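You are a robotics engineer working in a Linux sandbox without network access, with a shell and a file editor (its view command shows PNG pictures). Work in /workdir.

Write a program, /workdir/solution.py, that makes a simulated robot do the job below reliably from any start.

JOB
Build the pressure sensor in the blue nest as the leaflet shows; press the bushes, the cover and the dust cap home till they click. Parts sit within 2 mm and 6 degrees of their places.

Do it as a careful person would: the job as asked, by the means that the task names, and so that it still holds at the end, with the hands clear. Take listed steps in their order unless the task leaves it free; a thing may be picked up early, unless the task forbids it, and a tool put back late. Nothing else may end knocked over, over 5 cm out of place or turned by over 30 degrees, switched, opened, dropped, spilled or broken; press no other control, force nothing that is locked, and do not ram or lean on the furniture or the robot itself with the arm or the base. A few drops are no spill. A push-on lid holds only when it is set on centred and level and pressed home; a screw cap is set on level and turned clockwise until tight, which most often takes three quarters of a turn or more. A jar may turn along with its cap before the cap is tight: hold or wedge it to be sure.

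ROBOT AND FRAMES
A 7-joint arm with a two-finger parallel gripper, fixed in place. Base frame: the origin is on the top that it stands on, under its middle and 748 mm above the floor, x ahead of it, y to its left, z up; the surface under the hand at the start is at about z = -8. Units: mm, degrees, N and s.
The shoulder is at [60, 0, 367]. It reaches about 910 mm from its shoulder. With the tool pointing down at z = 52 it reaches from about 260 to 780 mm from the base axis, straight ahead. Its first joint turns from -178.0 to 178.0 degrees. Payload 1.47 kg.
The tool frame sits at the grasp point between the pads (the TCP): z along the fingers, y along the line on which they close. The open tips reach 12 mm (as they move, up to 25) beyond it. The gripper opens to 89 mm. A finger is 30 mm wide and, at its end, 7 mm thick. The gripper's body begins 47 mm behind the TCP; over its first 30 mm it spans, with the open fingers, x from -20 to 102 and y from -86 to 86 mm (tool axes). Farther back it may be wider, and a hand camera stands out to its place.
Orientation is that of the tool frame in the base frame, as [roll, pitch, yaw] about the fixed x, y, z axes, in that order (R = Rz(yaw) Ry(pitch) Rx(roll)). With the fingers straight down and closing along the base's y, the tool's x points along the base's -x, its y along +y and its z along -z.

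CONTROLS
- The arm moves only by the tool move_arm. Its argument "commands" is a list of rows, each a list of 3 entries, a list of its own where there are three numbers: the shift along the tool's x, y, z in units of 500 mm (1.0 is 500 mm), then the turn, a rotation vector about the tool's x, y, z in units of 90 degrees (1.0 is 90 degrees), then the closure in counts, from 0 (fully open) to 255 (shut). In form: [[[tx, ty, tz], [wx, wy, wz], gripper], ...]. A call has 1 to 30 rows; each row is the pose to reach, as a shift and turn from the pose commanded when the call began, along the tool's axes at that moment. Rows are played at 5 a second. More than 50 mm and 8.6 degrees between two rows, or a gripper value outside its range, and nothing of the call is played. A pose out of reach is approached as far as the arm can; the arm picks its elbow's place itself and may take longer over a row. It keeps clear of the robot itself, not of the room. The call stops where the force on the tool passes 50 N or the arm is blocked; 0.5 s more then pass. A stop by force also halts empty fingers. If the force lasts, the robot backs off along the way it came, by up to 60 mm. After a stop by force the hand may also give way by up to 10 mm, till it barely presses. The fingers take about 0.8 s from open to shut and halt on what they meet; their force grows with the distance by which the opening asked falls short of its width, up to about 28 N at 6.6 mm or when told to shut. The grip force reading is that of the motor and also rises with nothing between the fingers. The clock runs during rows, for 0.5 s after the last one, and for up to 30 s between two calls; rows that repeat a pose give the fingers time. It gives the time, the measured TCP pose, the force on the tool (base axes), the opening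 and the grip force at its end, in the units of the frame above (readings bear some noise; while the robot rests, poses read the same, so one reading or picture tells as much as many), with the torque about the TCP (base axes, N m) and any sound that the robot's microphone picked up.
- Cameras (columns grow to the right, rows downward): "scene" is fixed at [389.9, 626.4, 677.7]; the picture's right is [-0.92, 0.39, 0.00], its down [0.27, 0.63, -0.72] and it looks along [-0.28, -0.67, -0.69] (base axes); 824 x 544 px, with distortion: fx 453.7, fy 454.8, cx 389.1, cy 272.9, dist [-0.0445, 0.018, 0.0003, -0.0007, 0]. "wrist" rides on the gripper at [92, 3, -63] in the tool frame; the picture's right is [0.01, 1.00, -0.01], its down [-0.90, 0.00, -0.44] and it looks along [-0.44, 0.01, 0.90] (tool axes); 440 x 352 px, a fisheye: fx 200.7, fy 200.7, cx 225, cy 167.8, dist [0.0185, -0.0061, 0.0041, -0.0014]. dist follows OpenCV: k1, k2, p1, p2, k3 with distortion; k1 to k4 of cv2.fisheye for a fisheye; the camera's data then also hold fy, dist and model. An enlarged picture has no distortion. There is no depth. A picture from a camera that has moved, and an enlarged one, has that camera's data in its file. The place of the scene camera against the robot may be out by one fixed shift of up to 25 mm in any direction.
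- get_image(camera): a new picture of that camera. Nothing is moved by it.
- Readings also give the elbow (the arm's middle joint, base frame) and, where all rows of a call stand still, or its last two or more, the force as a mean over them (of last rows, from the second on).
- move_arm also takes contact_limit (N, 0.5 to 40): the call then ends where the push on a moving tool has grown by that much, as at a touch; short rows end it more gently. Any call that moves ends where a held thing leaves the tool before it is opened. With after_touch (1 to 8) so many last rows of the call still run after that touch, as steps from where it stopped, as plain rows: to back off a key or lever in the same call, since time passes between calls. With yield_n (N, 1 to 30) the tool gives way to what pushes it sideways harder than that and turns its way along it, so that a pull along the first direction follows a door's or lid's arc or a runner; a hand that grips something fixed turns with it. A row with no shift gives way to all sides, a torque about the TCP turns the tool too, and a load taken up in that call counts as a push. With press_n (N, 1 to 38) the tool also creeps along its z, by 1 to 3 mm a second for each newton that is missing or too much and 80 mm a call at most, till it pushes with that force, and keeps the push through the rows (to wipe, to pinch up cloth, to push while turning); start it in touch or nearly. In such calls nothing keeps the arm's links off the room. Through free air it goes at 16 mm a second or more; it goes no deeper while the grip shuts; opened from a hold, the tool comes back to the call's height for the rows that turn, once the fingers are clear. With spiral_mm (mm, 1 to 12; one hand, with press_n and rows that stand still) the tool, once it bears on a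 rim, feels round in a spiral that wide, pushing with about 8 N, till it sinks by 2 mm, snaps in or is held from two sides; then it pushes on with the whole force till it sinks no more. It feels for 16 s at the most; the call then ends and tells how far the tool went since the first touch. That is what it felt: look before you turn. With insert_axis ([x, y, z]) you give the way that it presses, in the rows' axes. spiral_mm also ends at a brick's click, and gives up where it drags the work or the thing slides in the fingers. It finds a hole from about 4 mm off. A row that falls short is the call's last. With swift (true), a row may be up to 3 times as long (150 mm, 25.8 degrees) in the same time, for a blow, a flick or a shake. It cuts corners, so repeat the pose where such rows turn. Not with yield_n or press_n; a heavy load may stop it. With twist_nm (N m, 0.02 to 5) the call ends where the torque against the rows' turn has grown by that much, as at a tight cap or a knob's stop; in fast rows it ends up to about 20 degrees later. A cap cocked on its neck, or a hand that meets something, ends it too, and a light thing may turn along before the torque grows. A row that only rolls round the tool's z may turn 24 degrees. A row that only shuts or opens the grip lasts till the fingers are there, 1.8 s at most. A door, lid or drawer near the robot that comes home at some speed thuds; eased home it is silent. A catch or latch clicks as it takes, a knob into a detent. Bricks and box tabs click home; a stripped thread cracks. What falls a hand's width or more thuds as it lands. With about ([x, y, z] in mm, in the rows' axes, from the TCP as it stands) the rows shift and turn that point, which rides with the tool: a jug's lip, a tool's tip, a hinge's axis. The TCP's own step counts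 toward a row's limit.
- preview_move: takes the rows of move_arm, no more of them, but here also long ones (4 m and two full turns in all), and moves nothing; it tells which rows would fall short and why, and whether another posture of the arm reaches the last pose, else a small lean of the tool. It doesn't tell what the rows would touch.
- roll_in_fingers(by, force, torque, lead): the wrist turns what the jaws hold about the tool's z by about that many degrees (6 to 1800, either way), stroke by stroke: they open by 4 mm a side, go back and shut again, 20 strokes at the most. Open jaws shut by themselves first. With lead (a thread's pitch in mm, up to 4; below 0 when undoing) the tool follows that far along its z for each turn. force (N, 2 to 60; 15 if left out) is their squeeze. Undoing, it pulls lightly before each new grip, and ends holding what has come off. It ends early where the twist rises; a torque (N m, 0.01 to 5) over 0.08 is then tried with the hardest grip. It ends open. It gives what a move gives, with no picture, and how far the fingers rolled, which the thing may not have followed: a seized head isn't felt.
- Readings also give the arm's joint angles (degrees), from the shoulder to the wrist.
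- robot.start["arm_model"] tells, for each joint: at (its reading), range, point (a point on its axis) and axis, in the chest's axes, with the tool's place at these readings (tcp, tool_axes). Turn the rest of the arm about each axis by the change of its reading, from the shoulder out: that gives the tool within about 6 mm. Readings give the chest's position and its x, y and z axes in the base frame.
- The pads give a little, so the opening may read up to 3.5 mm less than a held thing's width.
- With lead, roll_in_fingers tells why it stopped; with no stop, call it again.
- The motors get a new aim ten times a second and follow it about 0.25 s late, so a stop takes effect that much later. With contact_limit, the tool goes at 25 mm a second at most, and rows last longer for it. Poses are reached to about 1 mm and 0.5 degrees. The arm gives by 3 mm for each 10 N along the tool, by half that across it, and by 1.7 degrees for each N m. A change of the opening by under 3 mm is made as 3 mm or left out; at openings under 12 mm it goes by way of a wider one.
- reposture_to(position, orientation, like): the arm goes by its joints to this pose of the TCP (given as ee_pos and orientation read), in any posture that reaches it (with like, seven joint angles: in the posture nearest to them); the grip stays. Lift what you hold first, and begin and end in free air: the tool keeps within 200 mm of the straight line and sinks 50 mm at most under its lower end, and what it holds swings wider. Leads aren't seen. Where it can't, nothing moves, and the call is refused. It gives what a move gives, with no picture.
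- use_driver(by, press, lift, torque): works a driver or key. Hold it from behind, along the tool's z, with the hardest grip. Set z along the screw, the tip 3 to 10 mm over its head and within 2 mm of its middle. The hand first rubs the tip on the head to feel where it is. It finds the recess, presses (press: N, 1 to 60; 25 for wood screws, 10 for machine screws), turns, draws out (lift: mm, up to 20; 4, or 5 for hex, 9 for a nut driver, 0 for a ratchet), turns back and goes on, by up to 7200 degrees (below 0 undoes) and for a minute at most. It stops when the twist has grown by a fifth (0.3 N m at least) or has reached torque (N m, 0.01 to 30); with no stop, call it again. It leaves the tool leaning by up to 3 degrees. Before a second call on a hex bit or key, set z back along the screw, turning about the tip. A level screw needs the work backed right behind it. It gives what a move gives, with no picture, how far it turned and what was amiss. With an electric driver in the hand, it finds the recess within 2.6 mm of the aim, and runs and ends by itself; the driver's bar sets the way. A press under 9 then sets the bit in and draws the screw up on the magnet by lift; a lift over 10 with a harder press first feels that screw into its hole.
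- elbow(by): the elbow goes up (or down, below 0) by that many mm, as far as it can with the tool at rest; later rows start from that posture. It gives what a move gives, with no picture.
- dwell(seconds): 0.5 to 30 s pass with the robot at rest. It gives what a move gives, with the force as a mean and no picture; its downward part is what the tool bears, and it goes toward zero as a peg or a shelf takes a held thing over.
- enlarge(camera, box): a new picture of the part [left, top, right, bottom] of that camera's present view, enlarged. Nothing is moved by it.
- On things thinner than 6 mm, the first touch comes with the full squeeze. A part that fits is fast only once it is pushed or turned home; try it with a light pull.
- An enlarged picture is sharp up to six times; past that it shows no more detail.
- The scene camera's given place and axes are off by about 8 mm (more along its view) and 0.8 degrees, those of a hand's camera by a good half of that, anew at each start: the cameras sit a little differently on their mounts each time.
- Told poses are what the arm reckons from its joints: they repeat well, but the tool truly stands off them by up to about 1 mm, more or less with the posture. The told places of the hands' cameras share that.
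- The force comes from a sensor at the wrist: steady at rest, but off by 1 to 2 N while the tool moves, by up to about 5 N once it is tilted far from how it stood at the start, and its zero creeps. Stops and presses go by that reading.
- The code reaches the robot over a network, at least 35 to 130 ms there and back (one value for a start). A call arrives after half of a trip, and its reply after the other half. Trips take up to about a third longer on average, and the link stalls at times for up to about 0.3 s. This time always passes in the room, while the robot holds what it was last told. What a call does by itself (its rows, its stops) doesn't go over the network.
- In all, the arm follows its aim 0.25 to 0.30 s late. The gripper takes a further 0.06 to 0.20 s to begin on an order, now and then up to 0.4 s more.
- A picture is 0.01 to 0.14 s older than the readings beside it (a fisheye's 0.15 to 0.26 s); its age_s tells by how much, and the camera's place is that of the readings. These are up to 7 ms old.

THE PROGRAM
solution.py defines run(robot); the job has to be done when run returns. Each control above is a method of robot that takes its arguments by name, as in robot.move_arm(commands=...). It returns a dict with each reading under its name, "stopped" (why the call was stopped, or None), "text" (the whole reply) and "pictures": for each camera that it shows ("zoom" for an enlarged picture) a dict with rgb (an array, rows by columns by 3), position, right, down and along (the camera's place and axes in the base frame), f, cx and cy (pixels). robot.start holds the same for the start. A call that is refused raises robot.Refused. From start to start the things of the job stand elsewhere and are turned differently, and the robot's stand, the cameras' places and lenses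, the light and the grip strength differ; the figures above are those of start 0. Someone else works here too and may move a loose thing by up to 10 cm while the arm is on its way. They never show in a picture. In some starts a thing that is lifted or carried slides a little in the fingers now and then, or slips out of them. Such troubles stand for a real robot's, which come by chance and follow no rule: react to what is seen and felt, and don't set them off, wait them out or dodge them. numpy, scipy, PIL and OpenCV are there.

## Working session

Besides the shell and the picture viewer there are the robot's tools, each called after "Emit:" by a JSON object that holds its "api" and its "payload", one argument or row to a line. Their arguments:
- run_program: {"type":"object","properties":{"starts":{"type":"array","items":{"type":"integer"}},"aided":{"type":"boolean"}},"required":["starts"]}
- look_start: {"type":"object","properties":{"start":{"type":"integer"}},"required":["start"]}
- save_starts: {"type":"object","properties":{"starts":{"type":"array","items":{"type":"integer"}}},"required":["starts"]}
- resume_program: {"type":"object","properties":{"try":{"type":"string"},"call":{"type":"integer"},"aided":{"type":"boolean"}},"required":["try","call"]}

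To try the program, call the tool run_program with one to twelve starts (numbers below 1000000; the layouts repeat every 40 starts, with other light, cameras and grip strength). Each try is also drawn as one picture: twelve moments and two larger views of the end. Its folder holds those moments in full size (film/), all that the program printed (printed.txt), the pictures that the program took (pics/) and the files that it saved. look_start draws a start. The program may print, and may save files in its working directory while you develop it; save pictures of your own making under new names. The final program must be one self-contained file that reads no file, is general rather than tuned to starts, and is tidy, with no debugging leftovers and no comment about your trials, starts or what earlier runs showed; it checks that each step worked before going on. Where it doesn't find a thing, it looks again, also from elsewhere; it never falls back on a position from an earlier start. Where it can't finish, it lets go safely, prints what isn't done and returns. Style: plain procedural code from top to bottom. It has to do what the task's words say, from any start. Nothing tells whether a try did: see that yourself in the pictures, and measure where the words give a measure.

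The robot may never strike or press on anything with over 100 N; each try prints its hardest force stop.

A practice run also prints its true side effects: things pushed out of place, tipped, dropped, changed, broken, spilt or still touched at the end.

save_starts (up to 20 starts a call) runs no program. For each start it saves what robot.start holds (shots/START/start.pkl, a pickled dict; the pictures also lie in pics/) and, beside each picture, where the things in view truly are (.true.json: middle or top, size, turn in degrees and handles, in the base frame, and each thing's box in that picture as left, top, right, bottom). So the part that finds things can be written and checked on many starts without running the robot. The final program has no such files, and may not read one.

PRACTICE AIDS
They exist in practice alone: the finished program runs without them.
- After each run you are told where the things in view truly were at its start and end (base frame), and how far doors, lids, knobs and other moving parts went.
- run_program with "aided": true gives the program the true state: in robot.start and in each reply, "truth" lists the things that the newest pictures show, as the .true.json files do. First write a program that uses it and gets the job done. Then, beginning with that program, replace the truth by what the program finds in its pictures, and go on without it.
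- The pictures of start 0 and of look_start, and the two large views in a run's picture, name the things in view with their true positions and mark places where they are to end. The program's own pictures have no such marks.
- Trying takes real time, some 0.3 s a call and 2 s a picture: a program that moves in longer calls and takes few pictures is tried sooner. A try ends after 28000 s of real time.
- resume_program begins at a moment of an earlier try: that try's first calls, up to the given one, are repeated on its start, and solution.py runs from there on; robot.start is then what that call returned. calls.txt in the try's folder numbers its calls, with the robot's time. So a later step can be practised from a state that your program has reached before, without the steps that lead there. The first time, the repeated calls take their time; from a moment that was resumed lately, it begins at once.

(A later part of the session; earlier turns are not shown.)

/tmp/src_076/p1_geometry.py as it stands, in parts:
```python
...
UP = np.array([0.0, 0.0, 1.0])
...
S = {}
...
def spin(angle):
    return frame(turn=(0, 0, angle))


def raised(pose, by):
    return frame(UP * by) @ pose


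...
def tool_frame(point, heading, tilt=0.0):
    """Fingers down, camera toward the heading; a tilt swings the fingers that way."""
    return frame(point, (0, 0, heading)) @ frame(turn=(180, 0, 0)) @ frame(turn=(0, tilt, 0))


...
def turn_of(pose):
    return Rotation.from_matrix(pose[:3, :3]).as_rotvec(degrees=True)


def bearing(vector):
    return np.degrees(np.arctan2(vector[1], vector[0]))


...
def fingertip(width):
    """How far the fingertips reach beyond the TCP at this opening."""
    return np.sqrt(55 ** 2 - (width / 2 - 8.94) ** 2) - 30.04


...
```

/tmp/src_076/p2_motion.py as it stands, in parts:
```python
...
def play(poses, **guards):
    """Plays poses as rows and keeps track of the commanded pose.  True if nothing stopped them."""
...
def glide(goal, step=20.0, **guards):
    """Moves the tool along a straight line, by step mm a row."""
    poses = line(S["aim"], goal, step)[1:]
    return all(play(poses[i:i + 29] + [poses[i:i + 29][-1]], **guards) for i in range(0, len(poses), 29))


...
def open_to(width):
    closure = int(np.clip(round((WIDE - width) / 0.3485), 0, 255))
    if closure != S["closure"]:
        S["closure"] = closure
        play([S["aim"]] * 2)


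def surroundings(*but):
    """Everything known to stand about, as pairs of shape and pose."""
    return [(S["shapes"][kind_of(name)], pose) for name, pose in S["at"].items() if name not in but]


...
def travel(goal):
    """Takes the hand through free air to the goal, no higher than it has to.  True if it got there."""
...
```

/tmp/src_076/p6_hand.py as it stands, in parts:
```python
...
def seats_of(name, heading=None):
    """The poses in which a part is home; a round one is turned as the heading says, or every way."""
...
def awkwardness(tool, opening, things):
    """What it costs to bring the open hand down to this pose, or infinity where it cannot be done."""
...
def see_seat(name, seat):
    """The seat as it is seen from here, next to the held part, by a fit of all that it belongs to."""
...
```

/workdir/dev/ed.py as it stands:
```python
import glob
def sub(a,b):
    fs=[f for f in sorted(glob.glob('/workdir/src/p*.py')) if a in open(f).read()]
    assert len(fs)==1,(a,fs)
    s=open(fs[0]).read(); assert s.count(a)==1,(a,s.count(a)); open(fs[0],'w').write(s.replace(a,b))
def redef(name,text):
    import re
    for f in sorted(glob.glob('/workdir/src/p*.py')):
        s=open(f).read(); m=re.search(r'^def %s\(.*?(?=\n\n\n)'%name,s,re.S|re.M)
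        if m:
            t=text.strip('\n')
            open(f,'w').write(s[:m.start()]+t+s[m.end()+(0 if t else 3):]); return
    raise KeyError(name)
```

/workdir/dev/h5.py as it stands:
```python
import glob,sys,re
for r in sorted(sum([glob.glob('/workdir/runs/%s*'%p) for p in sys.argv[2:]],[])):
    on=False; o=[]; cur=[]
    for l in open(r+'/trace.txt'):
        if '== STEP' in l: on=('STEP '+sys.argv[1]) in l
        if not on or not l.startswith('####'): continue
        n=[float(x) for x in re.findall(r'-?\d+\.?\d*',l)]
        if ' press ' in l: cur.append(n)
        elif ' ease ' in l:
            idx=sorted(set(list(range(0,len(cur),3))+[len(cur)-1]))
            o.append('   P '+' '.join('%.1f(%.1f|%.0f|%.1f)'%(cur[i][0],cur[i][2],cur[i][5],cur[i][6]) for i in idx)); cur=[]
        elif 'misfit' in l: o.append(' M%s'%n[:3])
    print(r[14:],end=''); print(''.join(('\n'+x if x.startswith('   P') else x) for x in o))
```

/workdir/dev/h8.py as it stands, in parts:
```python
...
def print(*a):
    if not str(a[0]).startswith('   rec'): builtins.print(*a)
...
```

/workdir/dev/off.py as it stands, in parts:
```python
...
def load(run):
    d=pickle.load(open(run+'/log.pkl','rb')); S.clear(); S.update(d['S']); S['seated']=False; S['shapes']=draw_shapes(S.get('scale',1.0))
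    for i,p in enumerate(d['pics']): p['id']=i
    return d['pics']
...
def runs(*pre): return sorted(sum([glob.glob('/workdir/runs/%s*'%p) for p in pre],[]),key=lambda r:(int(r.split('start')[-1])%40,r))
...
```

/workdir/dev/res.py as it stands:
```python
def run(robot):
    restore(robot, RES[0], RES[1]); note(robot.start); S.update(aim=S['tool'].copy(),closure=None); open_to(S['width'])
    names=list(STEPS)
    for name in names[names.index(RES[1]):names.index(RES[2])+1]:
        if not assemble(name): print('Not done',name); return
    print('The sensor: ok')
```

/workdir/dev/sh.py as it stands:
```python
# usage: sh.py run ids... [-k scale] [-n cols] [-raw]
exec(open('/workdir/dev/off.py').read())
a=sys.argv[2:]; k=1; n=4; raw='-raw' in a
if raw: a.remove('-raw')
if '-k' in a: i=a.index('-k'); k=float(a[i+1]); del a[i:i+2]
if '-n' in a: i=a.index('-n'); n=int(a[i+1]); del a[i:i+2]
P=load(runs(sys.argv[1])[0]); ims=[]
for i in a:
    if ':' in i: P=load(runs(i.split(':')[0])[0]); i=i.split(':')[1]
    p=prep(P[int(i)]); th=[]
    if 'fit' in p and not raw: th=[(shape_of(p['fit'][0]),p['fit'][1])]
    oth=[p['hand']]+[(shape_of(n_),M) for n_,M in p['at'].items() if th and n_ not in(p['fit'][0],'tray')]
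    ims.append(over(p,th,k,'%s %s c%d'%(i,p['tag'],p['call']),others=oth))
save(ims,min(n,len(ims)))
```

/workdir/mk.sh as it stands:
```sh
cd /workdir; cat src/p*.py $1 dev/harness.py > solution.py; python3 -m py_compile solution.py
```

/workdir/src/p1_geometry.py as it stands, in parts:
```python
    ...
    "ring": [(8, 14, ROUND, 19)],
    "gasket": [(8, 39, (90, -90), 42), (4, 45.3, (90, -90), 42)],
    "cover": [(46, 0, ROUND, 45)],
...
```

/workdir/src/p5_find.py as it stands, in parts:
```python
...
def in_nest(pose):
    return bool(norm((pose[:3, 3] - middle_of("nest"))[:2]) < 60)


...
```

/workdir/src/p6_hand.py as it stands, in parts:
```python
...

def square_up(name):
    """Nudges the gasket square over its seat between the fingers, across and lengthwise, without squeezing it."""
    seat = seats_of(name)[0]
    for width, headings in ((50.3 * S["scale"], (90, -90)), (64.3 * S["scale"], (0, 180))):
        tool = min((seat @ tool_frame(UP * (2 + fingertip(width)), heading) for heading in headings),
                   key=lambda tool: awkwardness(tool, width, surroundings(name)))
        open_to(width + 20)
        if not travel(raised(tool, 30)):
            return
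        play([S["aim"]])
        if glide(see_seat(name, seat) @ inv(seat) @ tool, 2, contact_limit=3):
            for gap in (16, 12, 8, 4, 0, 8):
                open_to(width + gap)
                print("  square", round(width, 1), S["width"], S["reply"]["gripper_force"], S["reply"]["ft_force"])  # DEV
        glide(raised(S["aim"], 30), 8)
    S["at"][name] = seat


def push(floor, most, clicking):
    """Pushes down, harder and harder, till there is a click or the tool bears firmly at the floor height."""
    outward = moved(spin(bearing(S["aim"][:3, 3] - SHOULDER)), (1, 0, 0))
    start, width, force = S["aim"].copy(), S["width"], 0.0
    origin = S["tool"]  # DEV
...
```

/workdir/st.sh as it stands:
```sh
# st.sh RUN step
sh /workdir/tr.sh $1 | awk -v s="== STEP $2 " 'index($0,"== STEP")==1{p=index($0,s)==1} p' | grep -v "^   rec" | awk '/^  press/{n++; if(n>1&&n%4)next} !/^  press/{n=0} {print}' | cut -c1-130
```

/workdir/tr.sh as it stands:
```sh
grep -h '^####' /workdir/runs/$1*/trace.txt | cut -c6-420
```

Emit:
{"api": "run_program", "payload": {
  "starts": [424,425,426,427,428,429,430,431,432,433,434,435]
}}

```text
start 424: the program ran to its end; ended at 917 s after 563 calls; force stops 0; side effects: none; picture: runs/077_start424/film.png
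truly, at the start (base frame, mm): open housing middle [298.0, 129.0, 9.0], turned -50.0 degrees; contact block middle [320.0, -168.0, 5.0], turned 136.0 degrees; circuit board middle [464.0, -85.0, 12.0], turned -82.0 degrees; gel ring middle [520.0, -198.0, 16.0], turned -56.0 degrees; cover gasket middle [628.0, -219.0, 13.0], turned 132.0 degrees; stem seal middle [550.0, -241.0, 13.0], turned -77.0 degrees; stem cover middle [203.0, 274.0, 20.0], turned -157.0 degrees; flanged bush middle [533.0, -316.0, 4.0], turned 137.0 degrees; flanged bush middle [633.0, -123.0, 4.0], turned 140.0 degrees; dust cap middle [569.0, 38.0, 4.0], turned 52.0 degrees; leaflet middle [653.0, 203.0, 128.0], turned -49.0 degrees
truly, at the end (base frame, mm): open housing middle [373.0, -11.0, 21.0], turned -43.0 degrees; cover gasket middle [382.0, -1.0, 27.0], turned 136.0 degrees; stem seal middle [382.0, -2.0, 56.0], turned -45.0 degrees; stem cover middle [382.0, -1.0, 54.0], turned 137.0 degrees; flanged bush middle [413.0, -31.0, 18.0], turned 122.0 degrees; flanged bush middle [351.0, 28.0, 18.0], turned 114.0 degrees; dust cap middle [382.0, -1.0, 73.0], turned 67.0 degrees; kitting board middle [558.0, -170.0, 5.0], turned -55.0 degrees; leaflet middle [653.0, 203.0, 128.0], turned -49.0 degrees
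The sensor is built.
real 1718 cpu 247

start 425: the program ran to its end; ended at 913 s after 591 calls; force stops 0; side effects: none; picture: runs/077_start425/film.png
truly, at the start (base frame, mm): open housing middle [155.0, 526.0, 11.0], turned -44.0 degrees; contact block middle [370.0, 114.0, 15.0], turned -94.0 degrees; circuit board middle [228.0, -106.0, 5.0], turned 90.0 degrees; gel ring middle [291.0, 108.0, 17.0], turned -80.0 degrees; cover gasket middle [372.0, 49.0, 15.0], turned 94.0 degrees; stem seal middle [299.0, 61.0, 15.0], turned 116.0 degrees; stem cover middle [426.0, 460.0, 21.0], turned -61.0 degrees; flanged bush middle [376.0, 346.0, 7.0], turned -165.0 degrees; flanged bush middle [197.0, 271.0, 7.0], turned 56.0 degrees; dust cap middle [144.0, 127.0, 6.0], turned 142.0 degrees; leaflet middle [604.0, 283.0, 131.0], turned -94.0 degrees; kitting board middle [331.0, 117.0, 7.0], turned -80.0 degrees
truly, at the end (base frame, mm): open housing middle [237.0, 379.0, 22.0], turned -87.0 degrees; cover gasket middle [250.0, 379.0, 27.0], turned 93.0 degrees; stem seal middle [250.0, 380.0, 53.0], turned 164.0 degrees; stem cover middle [250.0, 379.0, 52.0], turned -87.0 degrees; flanged bush middle [248.0, 418.0, 19.0], turned -111.0 degrees; flanged bush middle [252.0, 341.0, 19.0], turned 69.0 degrees; dust cap middle [250.0, 379.0, 69.0], turned 87.0 degrees; kitting board middle [331.0, 117.0, 7.0], turned -80.0 degrees; leaflet middle [604.0, 283.0, 131.0], turned -94.0 degrees
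The sensor is built.
real 1718 cpu 218

start 426: the program ran to its end; ended at 1074 s after 618 calls; force stops 0; side effects: none; picture: runs/077_start426/film.png
truly, at the start (base frame, mm): open housing middle [254.0, 582.0, 11.0], turned -9.0 degrees; contact block middle [438.0, 230.0, 8.0], turned 108.0 degrees; circuit board middle [384.0, 416.0, 6.0], turned 108.0 degrees; gel ring middle [213.0, 173.0, 18.0], turned -102.0 degrees; cover gasket middle [273.0, 82.0, 16.0], turned 103.0 degrees; stem seal middle [203.0, 122.0, 16.0], turned 83.0 degrees; stem cover middle [381.0, 615.0, 22.0], turned 155.0 degrees; flanged bush middle [144.0, 208.0, 7.0], turned 118.0 degrees; flanged bush middle [448.0, 126.0, 7.0], turned -166.0 degrees; dust cap middle [325.0, -53.0, 7.0], turned -117.0 degrees
truly, at the end (base frame, mm): open housing middle [261.0, 409.0, 24.0], turned -94.0 degrees; cover gasket middle [275.0, 408.0, 30.0], turned 86.0 degrees; stem seal middle [275.0, 408.0, 58.0], turned 108.0 degrees; stem cover middle [275.0, 408.0, 56.0], turned 86.0 degrees; flanged bush middle [272.0, 366.0, 21.0], turned -149.0 degrees; flanged bush middle [278.0, 450.0, 21.0], turned -97.0 degrees; dust cap middle [275.0, 408.0, 75.0], turned -46.0 degrees; kitting board middle [257.0, 166.0, 8.0], turned -101.0 degrees; leaflet middle [600.0, 447.0, 131.0], turned -96.0 degrees
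The sensor is built.
real 1919 cpu 316

start 427: the program ran to its end; ended at 909 s after 546 calls; force stops 0; side effects: none; picture: runs/077_start427/film.png
truly, at the start (base frame, mm): open housing middle [300.0, -109.0, 10.0], turned -103.0 degrees; contact block middle [394.0, -294.0, 6.0], turned 75.0 degrees; circuit board middle [359.0, -355.0, 4.0], turned -174.0 degrees; gel ring middle [181.0, -512.0, 17.0], turned -107.0 degrees; cover gasket middle [232.0, -616.0, 15.0], turned 57.0 degrees; stem seal middle [166.0, -562.0, 15.0], turned -126.0 degrees; stem cover middle [284.0, 104.0, 21.0], turned 149.0 degrees; flanged bush middle [149.0, -227.0, 6.0], turned 78.0 degrees; flanged bush middle [371.0, -416.0, 6.0], turned 134.0 degrees; dust cap middle [36.0, -341.0, 5.0], turned 122.0 degrees; leaflet middle [582.0, -345.0, 129.0], turned -103.0 degrees
truly, at the end (base frame, mm): open housing middle [238.0, -252.0, 22.0], turned -93.0 degrees; cover gasket middle [252.0, -252.0, 28.0], turned 87.0 degrees; stem seal middle [252.0, -253.0, 57.0], turned -99.0 degrees; stem cover middle [252.0, -252.0, 55.0], turned 87.0 degrees; flanged bush middle [254.0, -211.0, 19.0], turned 75.0 degrees; flanged bush middle [250.0, -294.0, 19.0], turned 98.0 degrees; dust cap middle [252.0, -252.0, 74.0], turned 165.0 degrees; kitting board middle [224.0, -523.0, 6.0], turned -107.0 degrees; leaflet middle [582.0, -345.0, 129.0], turned -103.0 degrees
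The sensor is built.
real 1676 cpu 244

start 428: the program ran to its end; ended at 2112 s after 1247 calls; force stops 0; side effects: none; picture: runs/077_start428/film.png
truly, at the start (base frame, mm): open housing middle [421.0, 16.0, 7.0], turned 36.0 degrees; contact block middle [709.0, -168.0, 4.0], turned -86.0 degrees; circuit board middle [409.0, -486.0, 2.0], turned 56.0 degrees; gel ring middle [490.0, -275.0, 14.0], turned -34.0 degrees; cover gasket middle [597.0, -255.0, 12.0], turned 148.0 degrees; stem seal middle [533.0, -303.0, 12.0], turned 138.0 degrees; stem cover middle [245.0, 74.0, 18.0], turned 5.0 degrees; flanged bush middle [289.0, -218.0, 3.0], turned 42.0 degrees; flanged bush middle [377.0, -223.0, 11.0], turned -126.0 degrees; dust cap middle [593.0, -143.0, 3.0], turned 10.0 degrees; leaflet middle [604.0, 145.0, 127.0], turned -49.0 degrees
truly, at the end (base frame, mm): open housing middle [347.0, -90.0, 19.0], turned -45.0 degrees; cover gasket middle [356.0, -80.0, 25.0], turned 135.0 degrees; stem seal middle [357.0, -80.0, 53.0], turned 153.0 degrees; stem cover middle [357.0, -81.0, 51.0], turned -45.0 degrees; flanged bush middle [328.0, -52.0, 16.0], turned 40.0 degrees; flanged bush middle [386.0, -109.0, 16.0], turned -157.0 degrees; dust cap middle [357.0, -81.0, 69.0], turned 10.0 degrees; kitting board middle [513.0, -238.0, 4.0], turned -34.0 degrees; leaflet middle [604.0, 145.0, 127.0], turned -49.0 degrees
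The sensor is built.
real 3337 cpu 565

start 429: the program ran to its end; ended at 856 s after 546 calls; force stops 0; side effects: none; picture: runs/077_start429/film.png
truly, at the start (base frame, mm): open housing middle [313.0, 122.0, 12.0], turned -142.0 degrees; contact block middle [702.0, -173.0, 9.0], turned -2.0 degrees; circuit board middle [275.0, -270.0, 7.0], turned -106.0 degrees; gel ring middle [555.0, -260.0, 19.0], turned 178.0 degrees; cover gasket middle [658.0, -251.0, 17.0], turned -64.0 degrees; stem cover middle [176.0, 260.0, 22.0], turned 20.0 degrees; flanged bush middle [165.0, -81.0, 8.0], turned 74.0 degrees; flanged bush middle [356.0, -161.0, 8.0], turned 145.0 degrees; dust cap middle [679.0, -111.0, 8.0], turned -100.0 degrees; kitting board middle [579.0, -225.0, 9.0], turned -37.0 degrees
truly, at the end (base frame, mm): open housing middle [372.0, -38.0, 24.0], turned -45.0 degrees; cover gasket middle [381.0, -28.0, 29.0], turned -45.0 degrees; stem seal middle [382.0, -29.0, 56.0], turned 163.0 degrees; stem cover middle [382.0, -28.0, 54.0], turned -45.0 degrees; flanged bush middle [354.0, 0.0, 21.0], turned 37.0 degrees; flanged bush middle [410.0, -57.0, 21.0], turned 125.0 degrees; dust cap middle [382.0, -28.0, 72.0], turned -85.0 degrees; kitting board middle [578.0, -225.0, 9.0], turned -37.0 degrees; leaflet middle [640.0, 199.0, 132.0], turned -43.0 degrees
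The sensor is built.
real 1616 cpu 213

start 430: the program ran to its end; ended at 862 s after 535 calls; force stops 0; side effects: none; picture: runs/077_start430/film.png
truly, at the start (base frame, mm): open housing middle [238.0, 378.0, 7.0], turned 73.0 degrees; contact block middle [342.0, 364.0, 4.0], turned 85.0 degrees; circuit board middle [528.0, 269.0, 10.0], turned -139.0 degrees; gel ring middle [651.0, 222.0, 13.0], turned 17.0 degrees; cover gasket middle [709.0, 310.0, 11.0], turned 33.0 degrees; stem seal middle [697.0, 236.0, 12.0], turned -147.0 degrees; stem cover middle [180.0, 284.0, 17.0], turned -166.0 degrees; flanged bush middle [399.0, 376.0, 3.0], turned -9.0 degrees; flanged bush middle [481.0, 51.0, 3.0], turned 102.0 degrees; dust cap middle [548.0, 426.0, 2.0], turned -175.0 degrees; kitting board middle [637.0, 261.0, 3.0], turned 17.0 degrees
truly, at the end (base frame, mm): open housing middle [360.0, 248.0, 19.0], turned -4.0 degrees; cover gasket middle [360.0, 261.0, 25.0], turned -4.0 degrees; stem seal middle [360.0, 261.0, 51.0], turned -122.0 degrees; stem cover middle [361.0, 261.0, 49.0], turned 176.0 degrees; flanged bush middle [321.0, 264.0, 16.0], turned -56.0 degrees; flanged bush middle [400.0, 258.0, 16.0], turned 97.0 degrees; dust cap middle [361.0, 261.0, 67.0], turned -73.0 degrees; leaflet middle [436.0, 587.0, 127.0], turned -3.0 degrees; kitting board middle [636.0, 261.0, 3.0], turned 17.0 degrees
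The sensor is built.
real 1566 cpu 221

start 431: the program ran to its end; ended at 868 s after 542 calls; force stops 0; side effects: none; picture: runs/077_start431/film.png
truly, at the start (base frame, mm): open housing middle [133.0, 322.0, 4.0], turned -90.0 degrees; contact block middle [539.0, 418.0, 1.0], turned 154.0 degrees; circuit board middle [236.0, 360.0, -1.0], turned 12.0 degrees; gel ring middle [566.0, 245.0, 11.0], turned -5.0 degrees; cover gasket middle [659.0, 318.0, 9.0], turned -6.0 degrees; stem seal middle [620.0, 242.0, 9.0], turned -35.0 degrees; stem cover middle [23.0, 349.0, 16.0], turned -11.0 degrees; flanged bush middle [513.0, 300.0, 9.0], turned -86.0 degrees; flanged bush middle [765.0, 214.0, 0.0], turned 55.0 degrees; dust cap middle [468.0, 77.0, -1.0], turned -38.0 degrees; leaflet middle [357.0, 579.0, 124.0], turned 7.0 degrees
truly, at the end (base frame, mm): open housing middle [318.0, 252.0, 17.0], turned 5.0 degrees; cover gasket middle [317.0, 265.0, 23.0], turned 5.0 degrees; stem seal middle [317.0, 265.0, 52.0], turned -15.0 degrees; stem cover middle [317.0, 266.0, 50.0], turned 5.0 degrees; flanged bush middle [274.0, 262.0, 14.0], turned -106.0 degrees; flanged bush middle [360.0, 270.0, 14.0], turned 42.0 degrees; dust cap middle [317.0, 266.0, 69.0], turned -2.0 degrees; leaflet middle [357.0, 579.0, 124.0], turned 7.0 degrees; kitting board middle [568.0, 291.0, 1.0], turned -4.0 degrees
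The sensor is built.
real 1550 cpu 216

start 432: the program ran to its end; ended at 875 s after 565 calls; force stops 0; side effects: none; picture: runs/077_start432/film.png
truly, at the start (base frame, mm): open housing middle [182.0, 199.0, 3.0], turned -140.0 degrees; contact block middle [569.0, 274.0, 0.0], turned 173.0 degrees; circuit board middle [609.0, 15.0, -2.0], turned -52.0 degrees; gel ring middle [712.0, 217.0, 10.0], turned -170.0 degrees; cover gasket middle [794.0, 291.0, 8.0], turned -168.0 degrees; stem seal middle [761.0, 216.0, 8.0], turned -1.0 degrees; stem cover middle [3.0, 345.0, 14.0], turned -149.0 degrees; flanged bush middle [600.0, 151.0, -1.0], turned -162.0 degrees; flanged bush middle [487.0, 103.0, -1.0], turned -178.0 degrees; dust cap middle [718.0, 250.0, 7.0], turned -109.0 degrees; leaflet middle [311.0, 531.0, 123.0], turned 9.0 degrees; kitting board middle [710.0, 259.0, 0.0], turned -1.0 degrees
truly, at the end (base frame, mm): open housing middle [403.0, 224.0, 15.0], turned -2.0 degrees; cover gasket middle [403.0, 236.0, 21.0], turned -2.0 degrees; stem seal middle [403.0, 236.0, 48.0], turned 12.0 degrees; stem cover middle [403.0, 237.0, 46.0], turned 178.0 degrees; flanged bush middle [363.0, 238.0, 12.0], turned -177.0 degrees; flanged bush middle [443.0, 236.0, 12.0], turned 163.0 degrees; dust cap middle [403.0, 237.0, 64.0], turned -141.0 degrees; leaflet middle [311.0, 531.0, 123.0], turned 9.0 degrees; kitting board middle [711.0, 255.0, 0.0], turned -2.0 degrees
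The sensor is built.
real 1615 cpu 219

start 433: the program ran to its end; ended at 881 s after 548 calls; force stops 0; side effects: none; picture: runs/077_start433/film.png
truly, at the start (base frame, mm): open housing middle [202.0, 154.0, 6.0], turned 68.0 degrees; contact block middle [338.0, 86.0, 3.0], turned 34.0 degrees; circuit board middle [571.0, -34.0, 9.0], turned 20.0 degrees; gel ring middle [568.0, -157.0, 13.0], turned -56.0 degrees; cover gasket middle [676.0, -180.0, 11.0], turned 100.0 degrees; stem seal middle [596.0, -199.0, 11.0], turned -58.0 degrees; stem cover middle [259.0, 340.0, 17.0], turned 127.0 degrees; flanged bush middle [419.0, 81.0, 2.0], turned -142.0 degrees; flanged bush middle [584.0, -379.0, 2.0], turned 99.0 degrees; dust cap middle [531.0, -371.0, 2.0], turned -83.0 degrees; kitting board middle [602.0, -131.0, 3.0], turned -56.0 degrees; leaflet middle [614.0, 192.0, 126.0], turned -49.0 degrees
truly, at the end (base frame, mm): open housing middle [381.0, -30.0, 19.0], turned -45.0 degrees; cover gasket middle [390.0, -21.0, 24.0], turned 135.0 degrees; stem seal middle [390.0, -20.0, 52.0], turned -42.0 degrees; stem cover middle [390.0, -21.0, 50.0], turned 135.0 degrees; flanged bush middle [361.0, 8.0, 16.0], turned 156.0 degrees; flanged bush middle [419.0, -49.0, 16.0], turned 86.0 degrees; dust cap middle [390.0, -21.0, 69.0], turned -37.0 degrees; leaflet middle [614.0, 192.0, 126.0], turned -49.0 degrees; kitting board middle [605.0, -132.0, 3.0], turned -56.0 degrees
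The sensor is built.
real 1612 cpu 217

start 434: the program ran to its end; ended at 889 s after 553 calls; force stops 0; side effects: none; picture: runs/077_start434/film.png
truly, at the start (base frame, mm): open housing middle [245.0, -154.0, 11.0], turned -123.0 degrees; contact block middle [310.0, -255.0, 8.0], turned 3.0 degrees; circuit board middle [-2.0, -459.0, 6.0], turned -84.0 degrees; gel ring middle [90.0, -568.0, 17.0], turned -99.0 degrees; cover gasket middle [146.0, -650.0, 16.0], turned 95.0 degrees; stem seal middle [83.0, -616.0, 16.0], turned -91.0 degrees; stem cover middle [206.0, -13.0, 21.0], turned 129.0 degrees; flanged bush middle [296.0, -363.0, 7.0], turned 120.0 degrees; flanged bush middle [263.0, -568.0, 7.0], turned 28.0 degrees; dust cap middle [230.0, -748.0, 7.0], turned -45.0 degrees; kitting board middle [131.0, -572.0, 8.0], turned -99.0 degrees; leaflet middle [481.0, -469.0, 132.0], turned -106.0 degrees
truly, at the end (base frame, mm): open housing middle [177.0, -308.0, 23.0], turned -97.0 degrees; cover gasket middle [189.0, -309.0, 28.0], turned 83.0 degrees; stem seal middle [190.0, -310.0, 55.0], turned -68.0 degrees; stem cover middle [190.0, -310.0, 53.0], turned 83.0 degrees; flanged bush middle [194.0, -271.0, 20.0], turned 86.0 degrees; flanged bush middle [185.0, -348.0, 20.0], turned 16.0 degrees; dust cap middle [190.0, -310.0, 70.0], turned -38.0 degrees; kitting board middle [131.0, -572.0, 8.0], turned -99.0 degrees; leaflet middle [481.0, -469.0, 132.0], turned -106.0 degrees
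The sensor is built.
real 1667 cpu 251

start 435: the program ran to its end; ended at 955 s after 595 calls; force stops 0; side effects: none; picture: runs/077_start435/film.png
truly, at the start (base frame, mm): open housing middle [35.0, 325.0, 10.0], turned -180.0 degrees; contact block middle [422.0, 491.0, 6.0], turned -14.0 degrees; circuit board middle [670.0, 528.0, 4.0], turned -23.0 degrees; gel ring middle [591.0, 279.0, 16.0], turned 25.0 degrees; cover gasket middle [635.0, 387.0, 14.0], turned -152.0 degrees; stem seal middle [638.0, 302.0, 14.0], turned -142.0 degrees; stem cover middle [164.0, 379.0, 21.0], turned -123.0 degrees; flanged bush middle [517.0, 141.0, 5.0], turned 109.0 degrees; flanged bush middle [376.0, 164.0, 5.0], turned -47.0 degrees; dust cap middle [328.0, 132.0, 5.0], turned -5.0 degrees; kitting board middle [570.0, 318.0, 6.0], turned 25.0 degrees
truly, at the end (base frame, mm): open housing middle [290.0, 267.0, 22.0], turned 7.0 degrees; cover gasket middle [289.0, 280.0, 28.0], turned -173.0 degrees; stem seal middle [289.0, 280.0, 56.0], turned -119.0 degrees; stem cover middle [289.0, 280.0, 54.0], turned -173.0 degrees; flanged bush middle [331.0, 285.0, 19.0], turned 104.0 degrees; flanged bush middle [247.0, 275.0, 19.0], turned -78.0 degrees; dust cap middle [289.0, 280.0, 73.0], turned 18.0 degrees; leaflet middle [143.0, 586.0, 129.0], turned 20.0 degrees; kitting board middle [570.0, 318.0, 6.0], turned 25.0 degrees
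The sensor is built.
real 1739 cpu 290
```

```bash
cd /workdir && python3 dev/sum.py 077; grep "== STEP" runs/077_start428/trace.txt
```

```text
077_start424 L24 OK touch ['2.58'] | housing:at grip2 | gasket:ease2 | cap:spiral1 
077_start425 L25 OK bush 1:spiral1 | block:down3 | gasket:ease2 | cap:at grip2 
077_start426 L26 OK bush 1:at grip3 | board:spiral1 | gasket:ease2,end[0.5 1.3 1. ] | board:end[ 1.1 -1.   0.3] | seal:down2 
077_start427 L27 OK gasket:ease2 | board:end[ 0.8 -1.3  0.5] 
077_start428 L28 OK bush 2:spiral1 | board:at grip2,like0.41 | gasket:ease14,F42 
077_start429 L29 OK bush 2:spiral1 | block:spiral1 | gasket:ease2 | board:end[ 1.  -1.2  0.3] | cap:spiral1 
077_start430 L30 OK board:end[0.5 1.2 1. ] | gasket:ease2 
077_start431 L31 OK gasket:ease2 | board:end[ 0.9 -1.1  0.4] 
077_start432 L32 OK gasket:ease2 
077_start433 L33 OK survey refused5 | gasket:ease2,end[1.2 0.  0.1] 
077_start434 L34 OK survey refused5 | touch ['-1.35'] | gasket:ease2 | board:end[ 0.8 -1.2  0.4] 
077_start435 L35 OK bush 2:at grip2 | board:at grip2,spiral1 | gasket:ease2 
#### == STEP housing call 52
#### == STEP bush 1 call 81
#### == STEP bush 2 call 130
#### == STEP block call 177
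#### == STEP board call 206
#### == STEP ring call 268
#### == STEP gasket call 297
#### == STEP block call 1050
#### == STEP board call 1054
#### == STEP ring call 1058
#### == STEP cover call 1062
#### == STEP seal call 1111
#### == STEP cap call 1198
```

```bash
cd /workdir && python3 dev/h5.py gasket 077_start428 | cut -c1-250; sh st.sh 077_start428 gasket | grep -v "press\|square\|ease\|  !" | cut -c1-100 | tr '\n' ';'
```

```text
077_start428 M[295.9, -13.2, 12.8] M[3.9, 8.9, 13.1] M[2.7, 5.2, 8.8]
   P 5.4(0.0|2|39.2) 5.2(0.4|9|40.0) 4.9(0.5|14|40.3) 4.4(0.1|22|41.0) 4.0(-0.2|30|42.5) 3.9(-0.3|34|43.2) 3.6(-0.4|40|43.9)
   P 9.5(0.2|1|46.1) 9.2(0.3|6|46.4) 7.9(0.6|14|49.3) 7.3(1.3|20|50.8) 6.6(1.6|26|50.8) 6.1(1.8|33|51.8) 4.3(2.7|36|55.1) 3.0(2.8|41|58.0) M[3.7, 5.0, 9.2] M[2.6, 5.1, 8.8]
   P 5.5(0.1|2|39.6) 5.0(0.0|9|40.3) 4.8(0.1|15|40.7) 4.5(0.2|22|41.8) 4.1(0.3|30|42.8) 3.9(0.1|35|43.2) 3.3(-0.4|40|43.9)
   P 9.7(0.4|1|44.6) 9.4(0.7|7|45.4) 8.9(0.7|15|46.1) 8.4(1.1|23|47.2) 7.5(1.2|28|50.4) 7.2(1.1|34|51.1) 6.7(1.3|42|52.9) M[3.9, 8.3, 12.5] M[2.9, 5.1, 8.9] M[2.9, 5.2, 8.9] M[2.5, 5.0, 9.0]
   P 5.5(-0.6|2|39.6) 5.1(-0.8|8|40.0) 4.8(-0.8|16|40.3) 4.3(-0.6|23|41.8) 4.1(-1.3|30|42.5) 3.8(-1.1|36|43.2) 3.6(-1.3|41|43.9)
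   P 9.6(0.3|2|45.4) 9.1(0.8|8|45.7) 8.8(1.0|16|46.8) 8.0(1.2|21|49.0) 7.5(1.1|28|50.0) 7.2(1.1|34|50.8) 6.6(1.2|42|52.6) M[3.4, 4.9, 9.0] M[3.1, 5.0, 9.0] M[3.1, 5.3, 9.0] M[2.8, 5.3, 9.1]
   P 5.4(-0.6|2|40.0) 4.9(-0.7|10|40.3) 4.7(-0.5|15|40.7) 4.4(-0.6|23|41.8) 4.2(-1.1|30|42.8) 4.0(-1.2|35|43.6) 3.6(-1.2|40|44.3)
   P 9.7(0.4|2|45.4) 9.1(0.6|8|46.1) 8.7(0.4|15|47.2) 7.2(1.8|20|50.0) 6.9(2.0|26|50.4) 6.5(2.1|34|51.5) 6.1(2.3|39|52.9) 5.7(2.1|42|53.3) M[2.8, 5.1, 8.8] M[2.1, 5.2, 8.8]
   P 5.2(-0.8|2|40.0) 4.8(-0.9|9|40.3) 4.6(-0.8|15|41.0) 4.3(-0.8|22|42.1) 4.1(-0.7|30|42.8) 3.9(-1.0|34|43.6) 3.5(-0.9|40|44.3)
   P 9.2(0.8|3|46.1) 8.8(0.9|7|46.4) 8.2(1.1|15|47.5) 8.2(1.2|23|48.2) 7.8(1.3|28|49.3) 7.2(1.4|36|50.8) 6.8(1.7|41|51.5) M[3.7, 4.9, 9.0] M[3.0, 4.8, 8.9] M[3.0, 5.0, 8.8] M[2.2, 4.8, 8.7]
   P 5.2(-0.3|1|40.3) 4.8(-0.5|9|40.7) 4.6(-1.1|15|41.0) 4.3(-1.1|23|42.1) 3.9(-1.3|30|42.8) 3.6(-1.1|36|43.6) 3.4(-1.1|41|44.3)
   P 9.6(0.8|2|44.6) 9.2(1.0|7|45.4) 8.9(1.2|15|46.1) 8.3(1.3|23|47.2) 7.5(0.9|28|50.4) 7.0(1.1|35|51.5) 6.6(1.3|41|52.9) M[2.6, 5.0, 8.9] M[1.3, 5.1, 8.6]
   P 4.9(-0.3|1|39.6) 2.6(-1.0|3|39.6) 1.0(-0.6|8|39.6) 0.5(-0.3|13|40.7) 0.1(-0.1|18|42.1)
   P 3.2(-0.8|1|45.4) 1.0(-0.6|3|45.4) -0.1(-0.9|11|45.7) -0.3(-1.1|18|46.4) M[0.1, 0.3, 0.2]
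== STEP gasket call 297;  see [77] 0.98 lean 0.0 ;gasket misfit [295.9 -13.2  12.8] t 476.1;  see [78] 0.99 lean 0.0 ;  at grip [0.1, -0.2, 0.5] 0.56 slant 0;  overlap 1.07;  grip 3.7 3.6 [ 0.4 -0.3  0. ];  held 79 [ 0.13  1.69  0.65  0.47 -0.52  1.59] 0.81;  held 80 [-1.32  0.82  0.79  1.15 -1.15  0.17] 0.82;  seat 81 [-0.86  0.42  0.04] -0.13 0.77;  down (0, 0) [ 0.44 -0.   -9.84] [0.1 0.  0. ] [0.0, 0.1, -0.3];  see [82] 0.72 lean 13.0 ;  seat 83 [-0.67  0.34  0.15] -0.17 0.77;gasket misfit [ 3.9  8.9 13.1] t 513.9;  seat 84 [-0.92 -0.46 -0.  ] -0.24 0.8;  seat 85 [-1.13  0.02  0.01] -0.12 0.79;  see [86] 0.83 lean 8.8 ;  seat 87 [-1.18  0.04  0.37] -0.18 0.78;gasket misfit [2.7 5.2 8.8] t 575.4;  seat 88 [-0.54 -1.16  0.05] -0.26 0.83;  seat 89 [0.2  0.61 0.05] -0.17 0.8;  see [90] 0.79 lean 9.1 ;  seat 91 [-1.26  0.22  0.39] -0.2 0.78;gasket misfit [3.7 5.  9.2] t 668.0;  seat 92 [-0.9  -1.35  0.12] -0.26 0.82;  seat 93 [-1.07  0.28  0.06] -0.13 0.82;  see [94] 0.81 lean 8.8 ;  seat 95 [-1.35 -0.01  0.41] -0.03 0.79;gasket misfit [2.6 5.1 8.8] t 729.6;  seat 96 [-0.75 -1.29  0.06] -0.11 0.8;  seat 97 [0.28 0.7  0.17] -0.15 0.75;  see [98] 0.89 lean 12.5 ;  seat 99 [-1.08 -0.08  0.51] -0.21 0.79;gasket misfit [ 3.9  8.3 12.5] t 816.9;  seat 100 [-0.56 -1.47  0.06] -0.24 0.8;  seat 101 [-0.46  0.05  0.02] -0.15 0.81;  see [102] 0.79 lean 8.9 ;  seat 103 [-0.63  0.62  0.19] -0.16 0.79;gasket misfit [2.9 5.1 8.9] t 877.0;  drag None;  see [105] 0.78 lean 8.9 ;  seat 106 [-0.34  0.77  0.11] -0.2 0.79;gasket misfit [2.9 5.2 8.9] t 914.4;  seat 107 [-0.67 -0.26  0.06] -0.25 0.8;  seat 108 [-0.45  0.18  0.02] -0.13 0.84;  see [109] 0.84 lean 8.9 ;  seat 110 [-0.45  0.42  0.27] -0.13 0.79;gasket misfit [2.5 5.  9. ] t 975.4;  seat 111 [-0.7  -0.18  0.04] -0.21 0.8;  seat 112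 [0.31 0.91 0.07] -0.13 0.76;  see [113] 0.78 lean 8.9 ;  seat 114 [-1.23 -0.15  0.37] -0.15 0.79;gasket misfit [3.4 4.9 9. ] t 1063.3;  seat 115 [-0.67 -1.09  0.08] -0.28 0.82;  seat 116 [-1.13  0.01  0.05] -0.1 0.83;  see [117] 0.78 lean 9.0 ;  seat 118 [-1.01  0.14  0.41] -0.27 0.79;gasket misfit [3.1 5.  9. ] t 1122.8;  drag None;  see [120] 0.77 lean 9.0 ;  seat 121 [-1.13  0.11  0.27] -0.27 0.79;gasket misfit [3.1 5.3 9. ] t 1160.0;  seat 122 [-0.78 -0.99  0.09] -0.37 0.82;  seat 123 [-1.21  0.36  0.24] -0.16 0.83;  see [124] 0.83 lean 9.1 ;  seat 125 [-0.97 -0.14  0.34] -0.33 0.79;gasket misfit [2.8 5.3 9.1] t 1220.9;  seat 126 [-0.75 -1.18  0.01] -0.4 0.82;  seat 127 [0.43 0.41 0.17] -0.4 0.75;  see [128] 0.8 lean 8.8 ;  seat 129 [-1.33  0.17  0.33] 0.01 0.76;gasket misfit [2.8 5.1 8.8] t 1310.7;  seat 130 [-0.77 -1.33 -0.01] -0.08 0.8;  seat 131 [-1.3   0.19  0.06] -0.14 0.83;  see [132] 0.83 lean 8.8 ;  seat 133 [-1.13  0.11  0.38] -0.16 0.79;gasket misfit [2.1 5.2 8.8] t 1352.6;  seat 134 [-0.63 -1.29  0.05] -0.21 0.8;  seat 135 [0.49 0.59 0.14] -0.1 0.72;  see [136] 0.81 lean 8.9 ;  seat 137 [-1.28 -0.09  0.24] -0.16 0.74;gasket misfit [3.7 4.9 9. ] t 1439.1;  seat 138 [-0.68 -1.4   0.06] -0.22 0.78;  seat 139 [-1.29  0.43 -0.  ] -0.12 0.81;  see [140] 0.79 lean 8.9 ;  seat 141 [-1.45 -0.06  0.33] -0.16 0.75;gasket misfit [3.  4.8 8.9] t 1482.1;  drag None;  see [143] 0.79 lean 8.8 ;  seat 144 [-1.43 -0.01  0.21] -0.17 0.76;gasket misfit [3.  5.  8.8] t 1519.5;  seat 145 [-0.63 -1.17  0.18] -0.21 0.78;  seat 146 [-1.18  0.4   0.01] -0.15 0.84;  see [147] 0.83 lean 8.7 ;  seat 148 [-1.18  0.12  0.22] -0.23 0.76;gasket misfit [2.2 4.8 8.7] t 1579.7;  seat 149 [-1.05 -1.27 -0.02] -0.29 0.75;  seat 150 [-0.06 -0.35  0.19] -0.15 0.72;  see [151] 0.82 lean 8.9 ;  seat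 152 [-1.52 -0.07  0.27] -0.1 0.74;gasket misfit [2.6 5.  8.9] t 1667.5;  seat 153 [-0.54 -1.31  0.14] -0.17 0.73;  seat 154 [-1.1   0.07  0.03] -0.11 0.83;  see [155] 0.78 lean 8.6 ;  seat 156 [-1.18  0.14  0.19] -0.22 0.75;gasket misfit [1.3 5.1 8.6] t 1710.1;  seat 157 [-0.78 -1.35  0.11] -0.31 0.78;  seat 158 [-0.5  -1.54 -0.21] -0.19 0.81;  see [159] 0.69 lean 0.0 ;  seat 160 [-1.23  0.07  0.27] -0.13 0.79;gasket misfit [0.1 0.3 0.2] t 1790.7;
```

```bash
cd /workdir && python3 dev/sh.py 077_start428 79 80 82 86 85 94 155 159 -n 4; cat > dev/h11.py <<'EOF'
exec(open('/workdir/dev/off.py').read())
for r in runs(*sys.argv[1:]):
    P=load(r); o=[]
    for p in P:
        if p['tag']=='close_up' and p.get('fit',[0])[0]=='gasket' and 'housing' in p['at']:
            S['at']=dict(p['at']); M=p['fit'][1]
            if in_nest(M):
                seat=seats_of('gasket')[0]; off=inv(seat)@M
                if abs(bearing(off[:3,0]))>90: off=off@spin(180)
                o.append('%d%s'%(p['id'],np.r_[off[:3,3],turn_of(off)].round(1)))
    print(r[-12:],round(S['scale'],3),'\n'.join(o))
EOF
python3 dev/h11.py 077_start428; sh st.sh 077_start428 gasket | grep square | sed -n 13,24p
```

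```text
077_start428 1.021 82[ 2.2  2.2  8.9 -7.9 10.3  1.7]
86[-0.7  2.   5.1 -8.8 -0.1  0.2]
90[-0.7  2.8  4.9 -9.1 -0.  -1. ]
94[-1.   1.9  5.  -8.8  0.  -0.1]
98[-1.7  3.3  8.1 -8.1 -9.5 -0.9]
102[ 0.1  2.   5.1 -8.9 -0.1 -1.1]
105[ 0.4  2.   5.2 -8.9 -0.1 -1.2]
109[ 0.2  1.9  4.9 -8.9 -0.1 -0.9]
113[-0.7  2.8  4.9 -8.9  0.  -1. ]
117[-0.5  2.4  4.8 -8.9 -0.1 -1.2]
120[-0.5  2.4  5.3 -9.  -0.1 -1.2]
124[-0.5  2.4  5.2 -9.1 -0.  -1. ]
128[-0.8  1.9  5.1 -8.8 -0.1 -0.7]
132[-1.   1.4  5.1 -8.8  0.1 -0.2]
136[-0.8  3.1  5.  -8.9 -0.1  0.6]
140[-1.   2.3  4.9 -8.9 -0.   0.3]
143[-0.9  2.2  5.2 -8.8 -0.   0.3]
147[-0.5  1.4  4.9 -8.7  0.  -0.2]
151[-0.8  1.9  5.2 -8.9 -0.1 -0.6]
155[-0.7  0.6  5.2 -8.6 -0.1 -0.5]
159[-1.2 -0.7  0.4 -0.   0.  -0.4]
  square 51.4 68.0 0.1 [-0.4, -0.4, -0.9]
  square 51.4 64.1 0.1 [-0.4, -0.4, -0.9]
  square 51.4 60.1 0.0 [-0.3, -0.4, -0.8]
  square 51.4 56.2 0.1 [-0.4, -0.5, -0.9]
  square 51.4 51.8 0.0 [-0.1, -0.7, 0.0]
  square 51.4 60.1 0.0 [-0.5, -0.5, -1.0]
  square 65.7 82.1 0.0 [-0.1, -0.4, -0.7]
  square 65.7 78.1 0.0 [-0.2, -0.4, -0.7]
  square 65.7 74.2 0.0 [0.1, -0.4, -0.8]
  square 65.7 69.8 0.2 [0.1, -0.4, -0.6]
  square 65.7 67.0 1.9 [1.5, 1.2, 1.4]
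  square 65.7 73.4 0.2 [-0.1, -0.5, -0.9]
```

View /workdir/view/s.png

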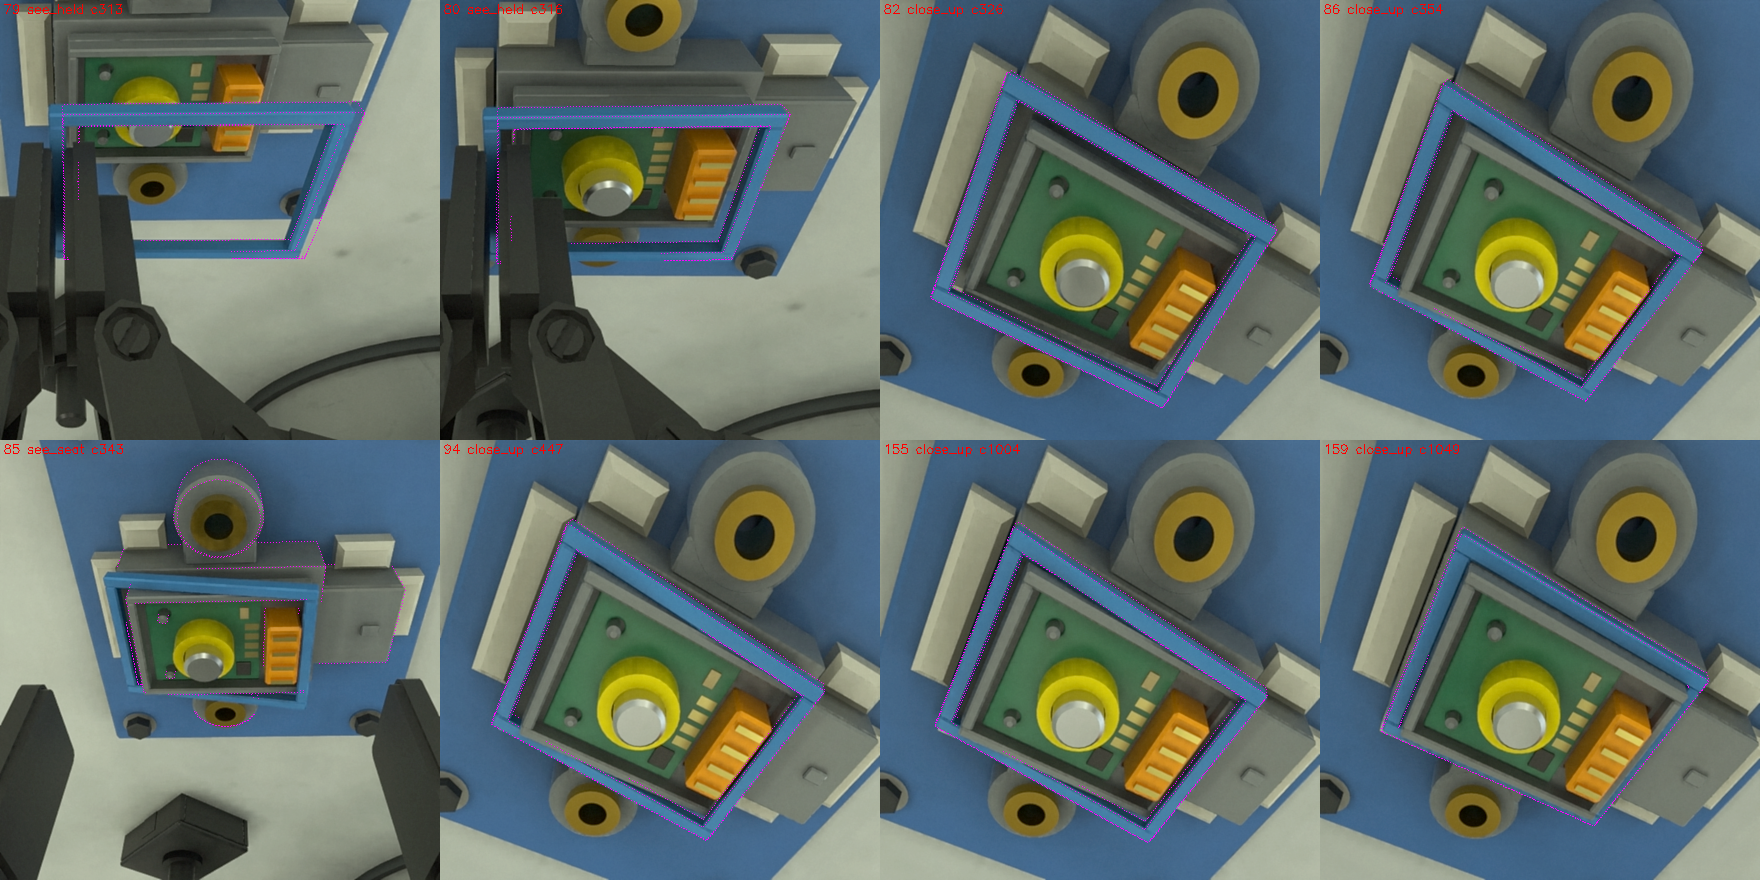

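```bash
cd /workdir && cat rm.sh && python3 - <<'EOF'
exec(open('dev/ed.py').read())
redef('square_up','''
def square_up(name):
    """Nudges the gasket square over its seat between the fingers, across and lengthwise, without squeezing it."""
    seat = seats_of(name)[0]
    for width, height, headings in ((50.3 * S["scale"], 2, (90, -90)), (64.3 * S["scale"], 0.8, (0, 180))):
        tool = min((seat @ tool_frame(UP * (height + fingertip(width)), heading) for heading in headings),
                   key=lambda tool: awkwardness(tool, width, surroundings(name)))
        open_to(width + 20)
        if not travel(raised(tool, 30)):
            return
        play([S["aim"]])
        if glide(see_seat(name, seat) @ inv(seat) @ tool, 2, contact_limit=3):
            for gap in (16, 12, 8, 4, 0):
                open_to(width + gap)
                print("  square", round(width, 1), S["width"], S["reply"]["gripper_force"], S["reply"]["ft_force"])  # DEV
            # The fingers dip as they close, which can pin the gasket down; it slides on as they rise.
            glide(raised(S["aim"], 1.5), 0.4)
            print("  square risen", round(width, 1), S["width"], S["reply"]["gripper_force"], S["reply"]["ft_force"])  # DEV
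            open_to(width + 8)
        glide(raised(S["aim"], 30), 8)
    S["at"][name] = seat
''')
sub('"gasket": [(8, 39, (90, -90), 42), (4, 45.3, (90, -90), 42)],','"gasket": [(8, 39, (90, -90), 30), (4, 45.3, (90, -90), 30)],')
EOF
grep -n "^32[0-7] \|^35[0-5] \|^44[3-8] " runs/077_start428/trace.txt | cut -c1-120; python3 - <<'EOF'
import glob,re
# the greatest force at which the gasket still sank by over 1 mm, in presses that ended at the floor
out=[]
for f in glob.glob('/workdir/runs/0[5-7]*/trace.txt'):
    for s in open(f).read().split('#### == STEP ')[1:]:
        if not s.startswith('gasket'): continue
        for blk in s.split('####   ease')[:-1]:
            p=[(float(a),float(b)) for a,b in re.findall(r'####   press (\S+) .*, (\S+)\] ',blk)]
            if p and p[-1][0]<0.5: out.append(max([F for z,F in p if z>1.2] or [0]))
out.sort(); print(len(out),out[-15:])
EOF
```

```text
# rm.sh RUN:call:from:to ...   (several resumes in one build, told apart by the clock)
cd /workdir; python3 - "$@" > /tmp/res.py <<'P'
import sys,re
T={}
for a in sys.argv[1:]:
    r,c,f,t=a.split(':'); m=re.search(r'^%s (\S+) '%c,open('runs/%s/trace.txt'%r).read(),re.M); T[float(m.group(1))]=(r,f.replace('_',' '),t.replace('_',' '))
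print('_RES=%r'%T)
print(open('dev/res.py').read().replace('def run(robot):\n',"def run(robot):\n    RES=_RES[min(_RES,key=lambda t:abs(t-robot.start['t']))]\n"))
P
sh mk.sh /tmp/res.py
408:320 507.7 mov [382.2, -57.5, 58.8] [178.7, -1.6, -43.5] F[0.0, 0.1, -0.4] w7.9 g0.0 j[-2, 16, -7, 157, -1, 7, 36]   
409:321 508.7 mov [383.6, -56.7, 58.9] [178.7, -1.6, -43.5] F[-0.1, 0.1, -0.6] w7.9 g0.1 j[-2, 16, -7, 157, -1, 7, 36]  
410:322 510.1 mov [383.5, -56.4, 69.0] [178.7, -1.6, -43.5] F[-0.1, -0.1, -0.6] w7.9 g0.0 j[-1, 13, -8, 158, -2, 9, 37] 
411:323 511.5 mov [382.9, -56.0, 110.6] [178.7, -1.6, -43.4] F[-0.1, 0.1, -0.5] w7.9 g0.1 j[0, 3, -10, 159, -5, 18, 39] 
412:324 513.1 rep [330.6, -69.9, 134.1] [179.9, 15.1, -15.4] F[-0.4, -0.2, -0.8] w7.9 g0.0 j[-3, -2, -11, 154, 0, 42, 1]
413:325 513.9 mov [330.9, -69.8, 134.0] [179.8, 15.1, -15.5] F[-0.5, -0.4, -0.9] w7.9 g0.0 j[-3, -2, -11, 154, 0, 42, 1]
451:350 571.5 mov [356.8, -79.6, 44.5] [180.0, 0.0, -45.6] F[0.0, 0.0, -0.7] w74.5 g0.1 j[-15, 18, 0, 160, 2, 2, 29]   
453:351 573.1 mov [357.1, -80.2, 74.8] [180.0, 0.1, -45.6] F[-0.1, -0.3, -1.1] w74.5 g0.1 j[-14, 10, -1, 161, 1, 9, 30] 
454:352 574.6 rep [330.6, -70.1, 134.4] [-179.9, 14.8, -15.3] F[-0.6, -0.7, -0.8] w74.5 g0.0 j[-16, -2, 2, 154, 0, 42, 0
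455:353 575.4 mov [330.8, -70.2, 134.3] [-179.9, 14.9, -15.4] F[-0.4, -0.5, -1.0] w74.5 g0.0 j[-16, -2, 2, 154, 0, 42, 0
601:443 725.7 mov [356.9, -80.6, 44.3] [179.9, -0.1, -45.5] F[-0.1, -0.5, -0.9] w73.4 g0.2 j[-13, 18, -1, 160, 4, 2, 28]
603:444 727.3 mov [356.7, -80.3, 74.7] [179.9, -0.1, -45.5] F[-0.3, -0.4, -0.9] w73.4 g0.1 j[-11, 10, -3, 161, 2, 9, 29]
604:445 728.8 rep [331.0, -70.0, 134.6] [180.0, 14.8, -15.1] F[-0.7, -0.8, -0.8] w73.4 g0.1 j[-14, -2, -1, 154, 0, 42, 0
605:446 729.6 mov [331.3, -69.9, 134.5] [180.0, 14.9, -15.2] F[-0.7, -0.9, -0.9] w73.4 g0.0 j[-14, -2, -1, 154, 0, 42, 0
158 [14.4, 14.6, 14.7, 14.7, 14.8, 14.9, 15.1, 15.5, 15.7, 16.2, 16.3, 17.2, 20.0, 21.8, 25.7]
```

```bash
cd /workdir && sh rm.sh 077_start428:325:gasket:gasket 077_start428:418:gasket:gasket; cat dev/res.py
```

```text
def run(robot):
    restore(robot, RES[0], RES[1]); note(robot.start); S.update(aim=S['tool'].copy(),closure=None); open_to(S['width'])
    names=list(STEPS)
    for name in names[names.index(RES[1]):names.index(RES[2])+1]:
        if not assemble(name): print('Not done',name); return
    print('The sensor: ok')
```

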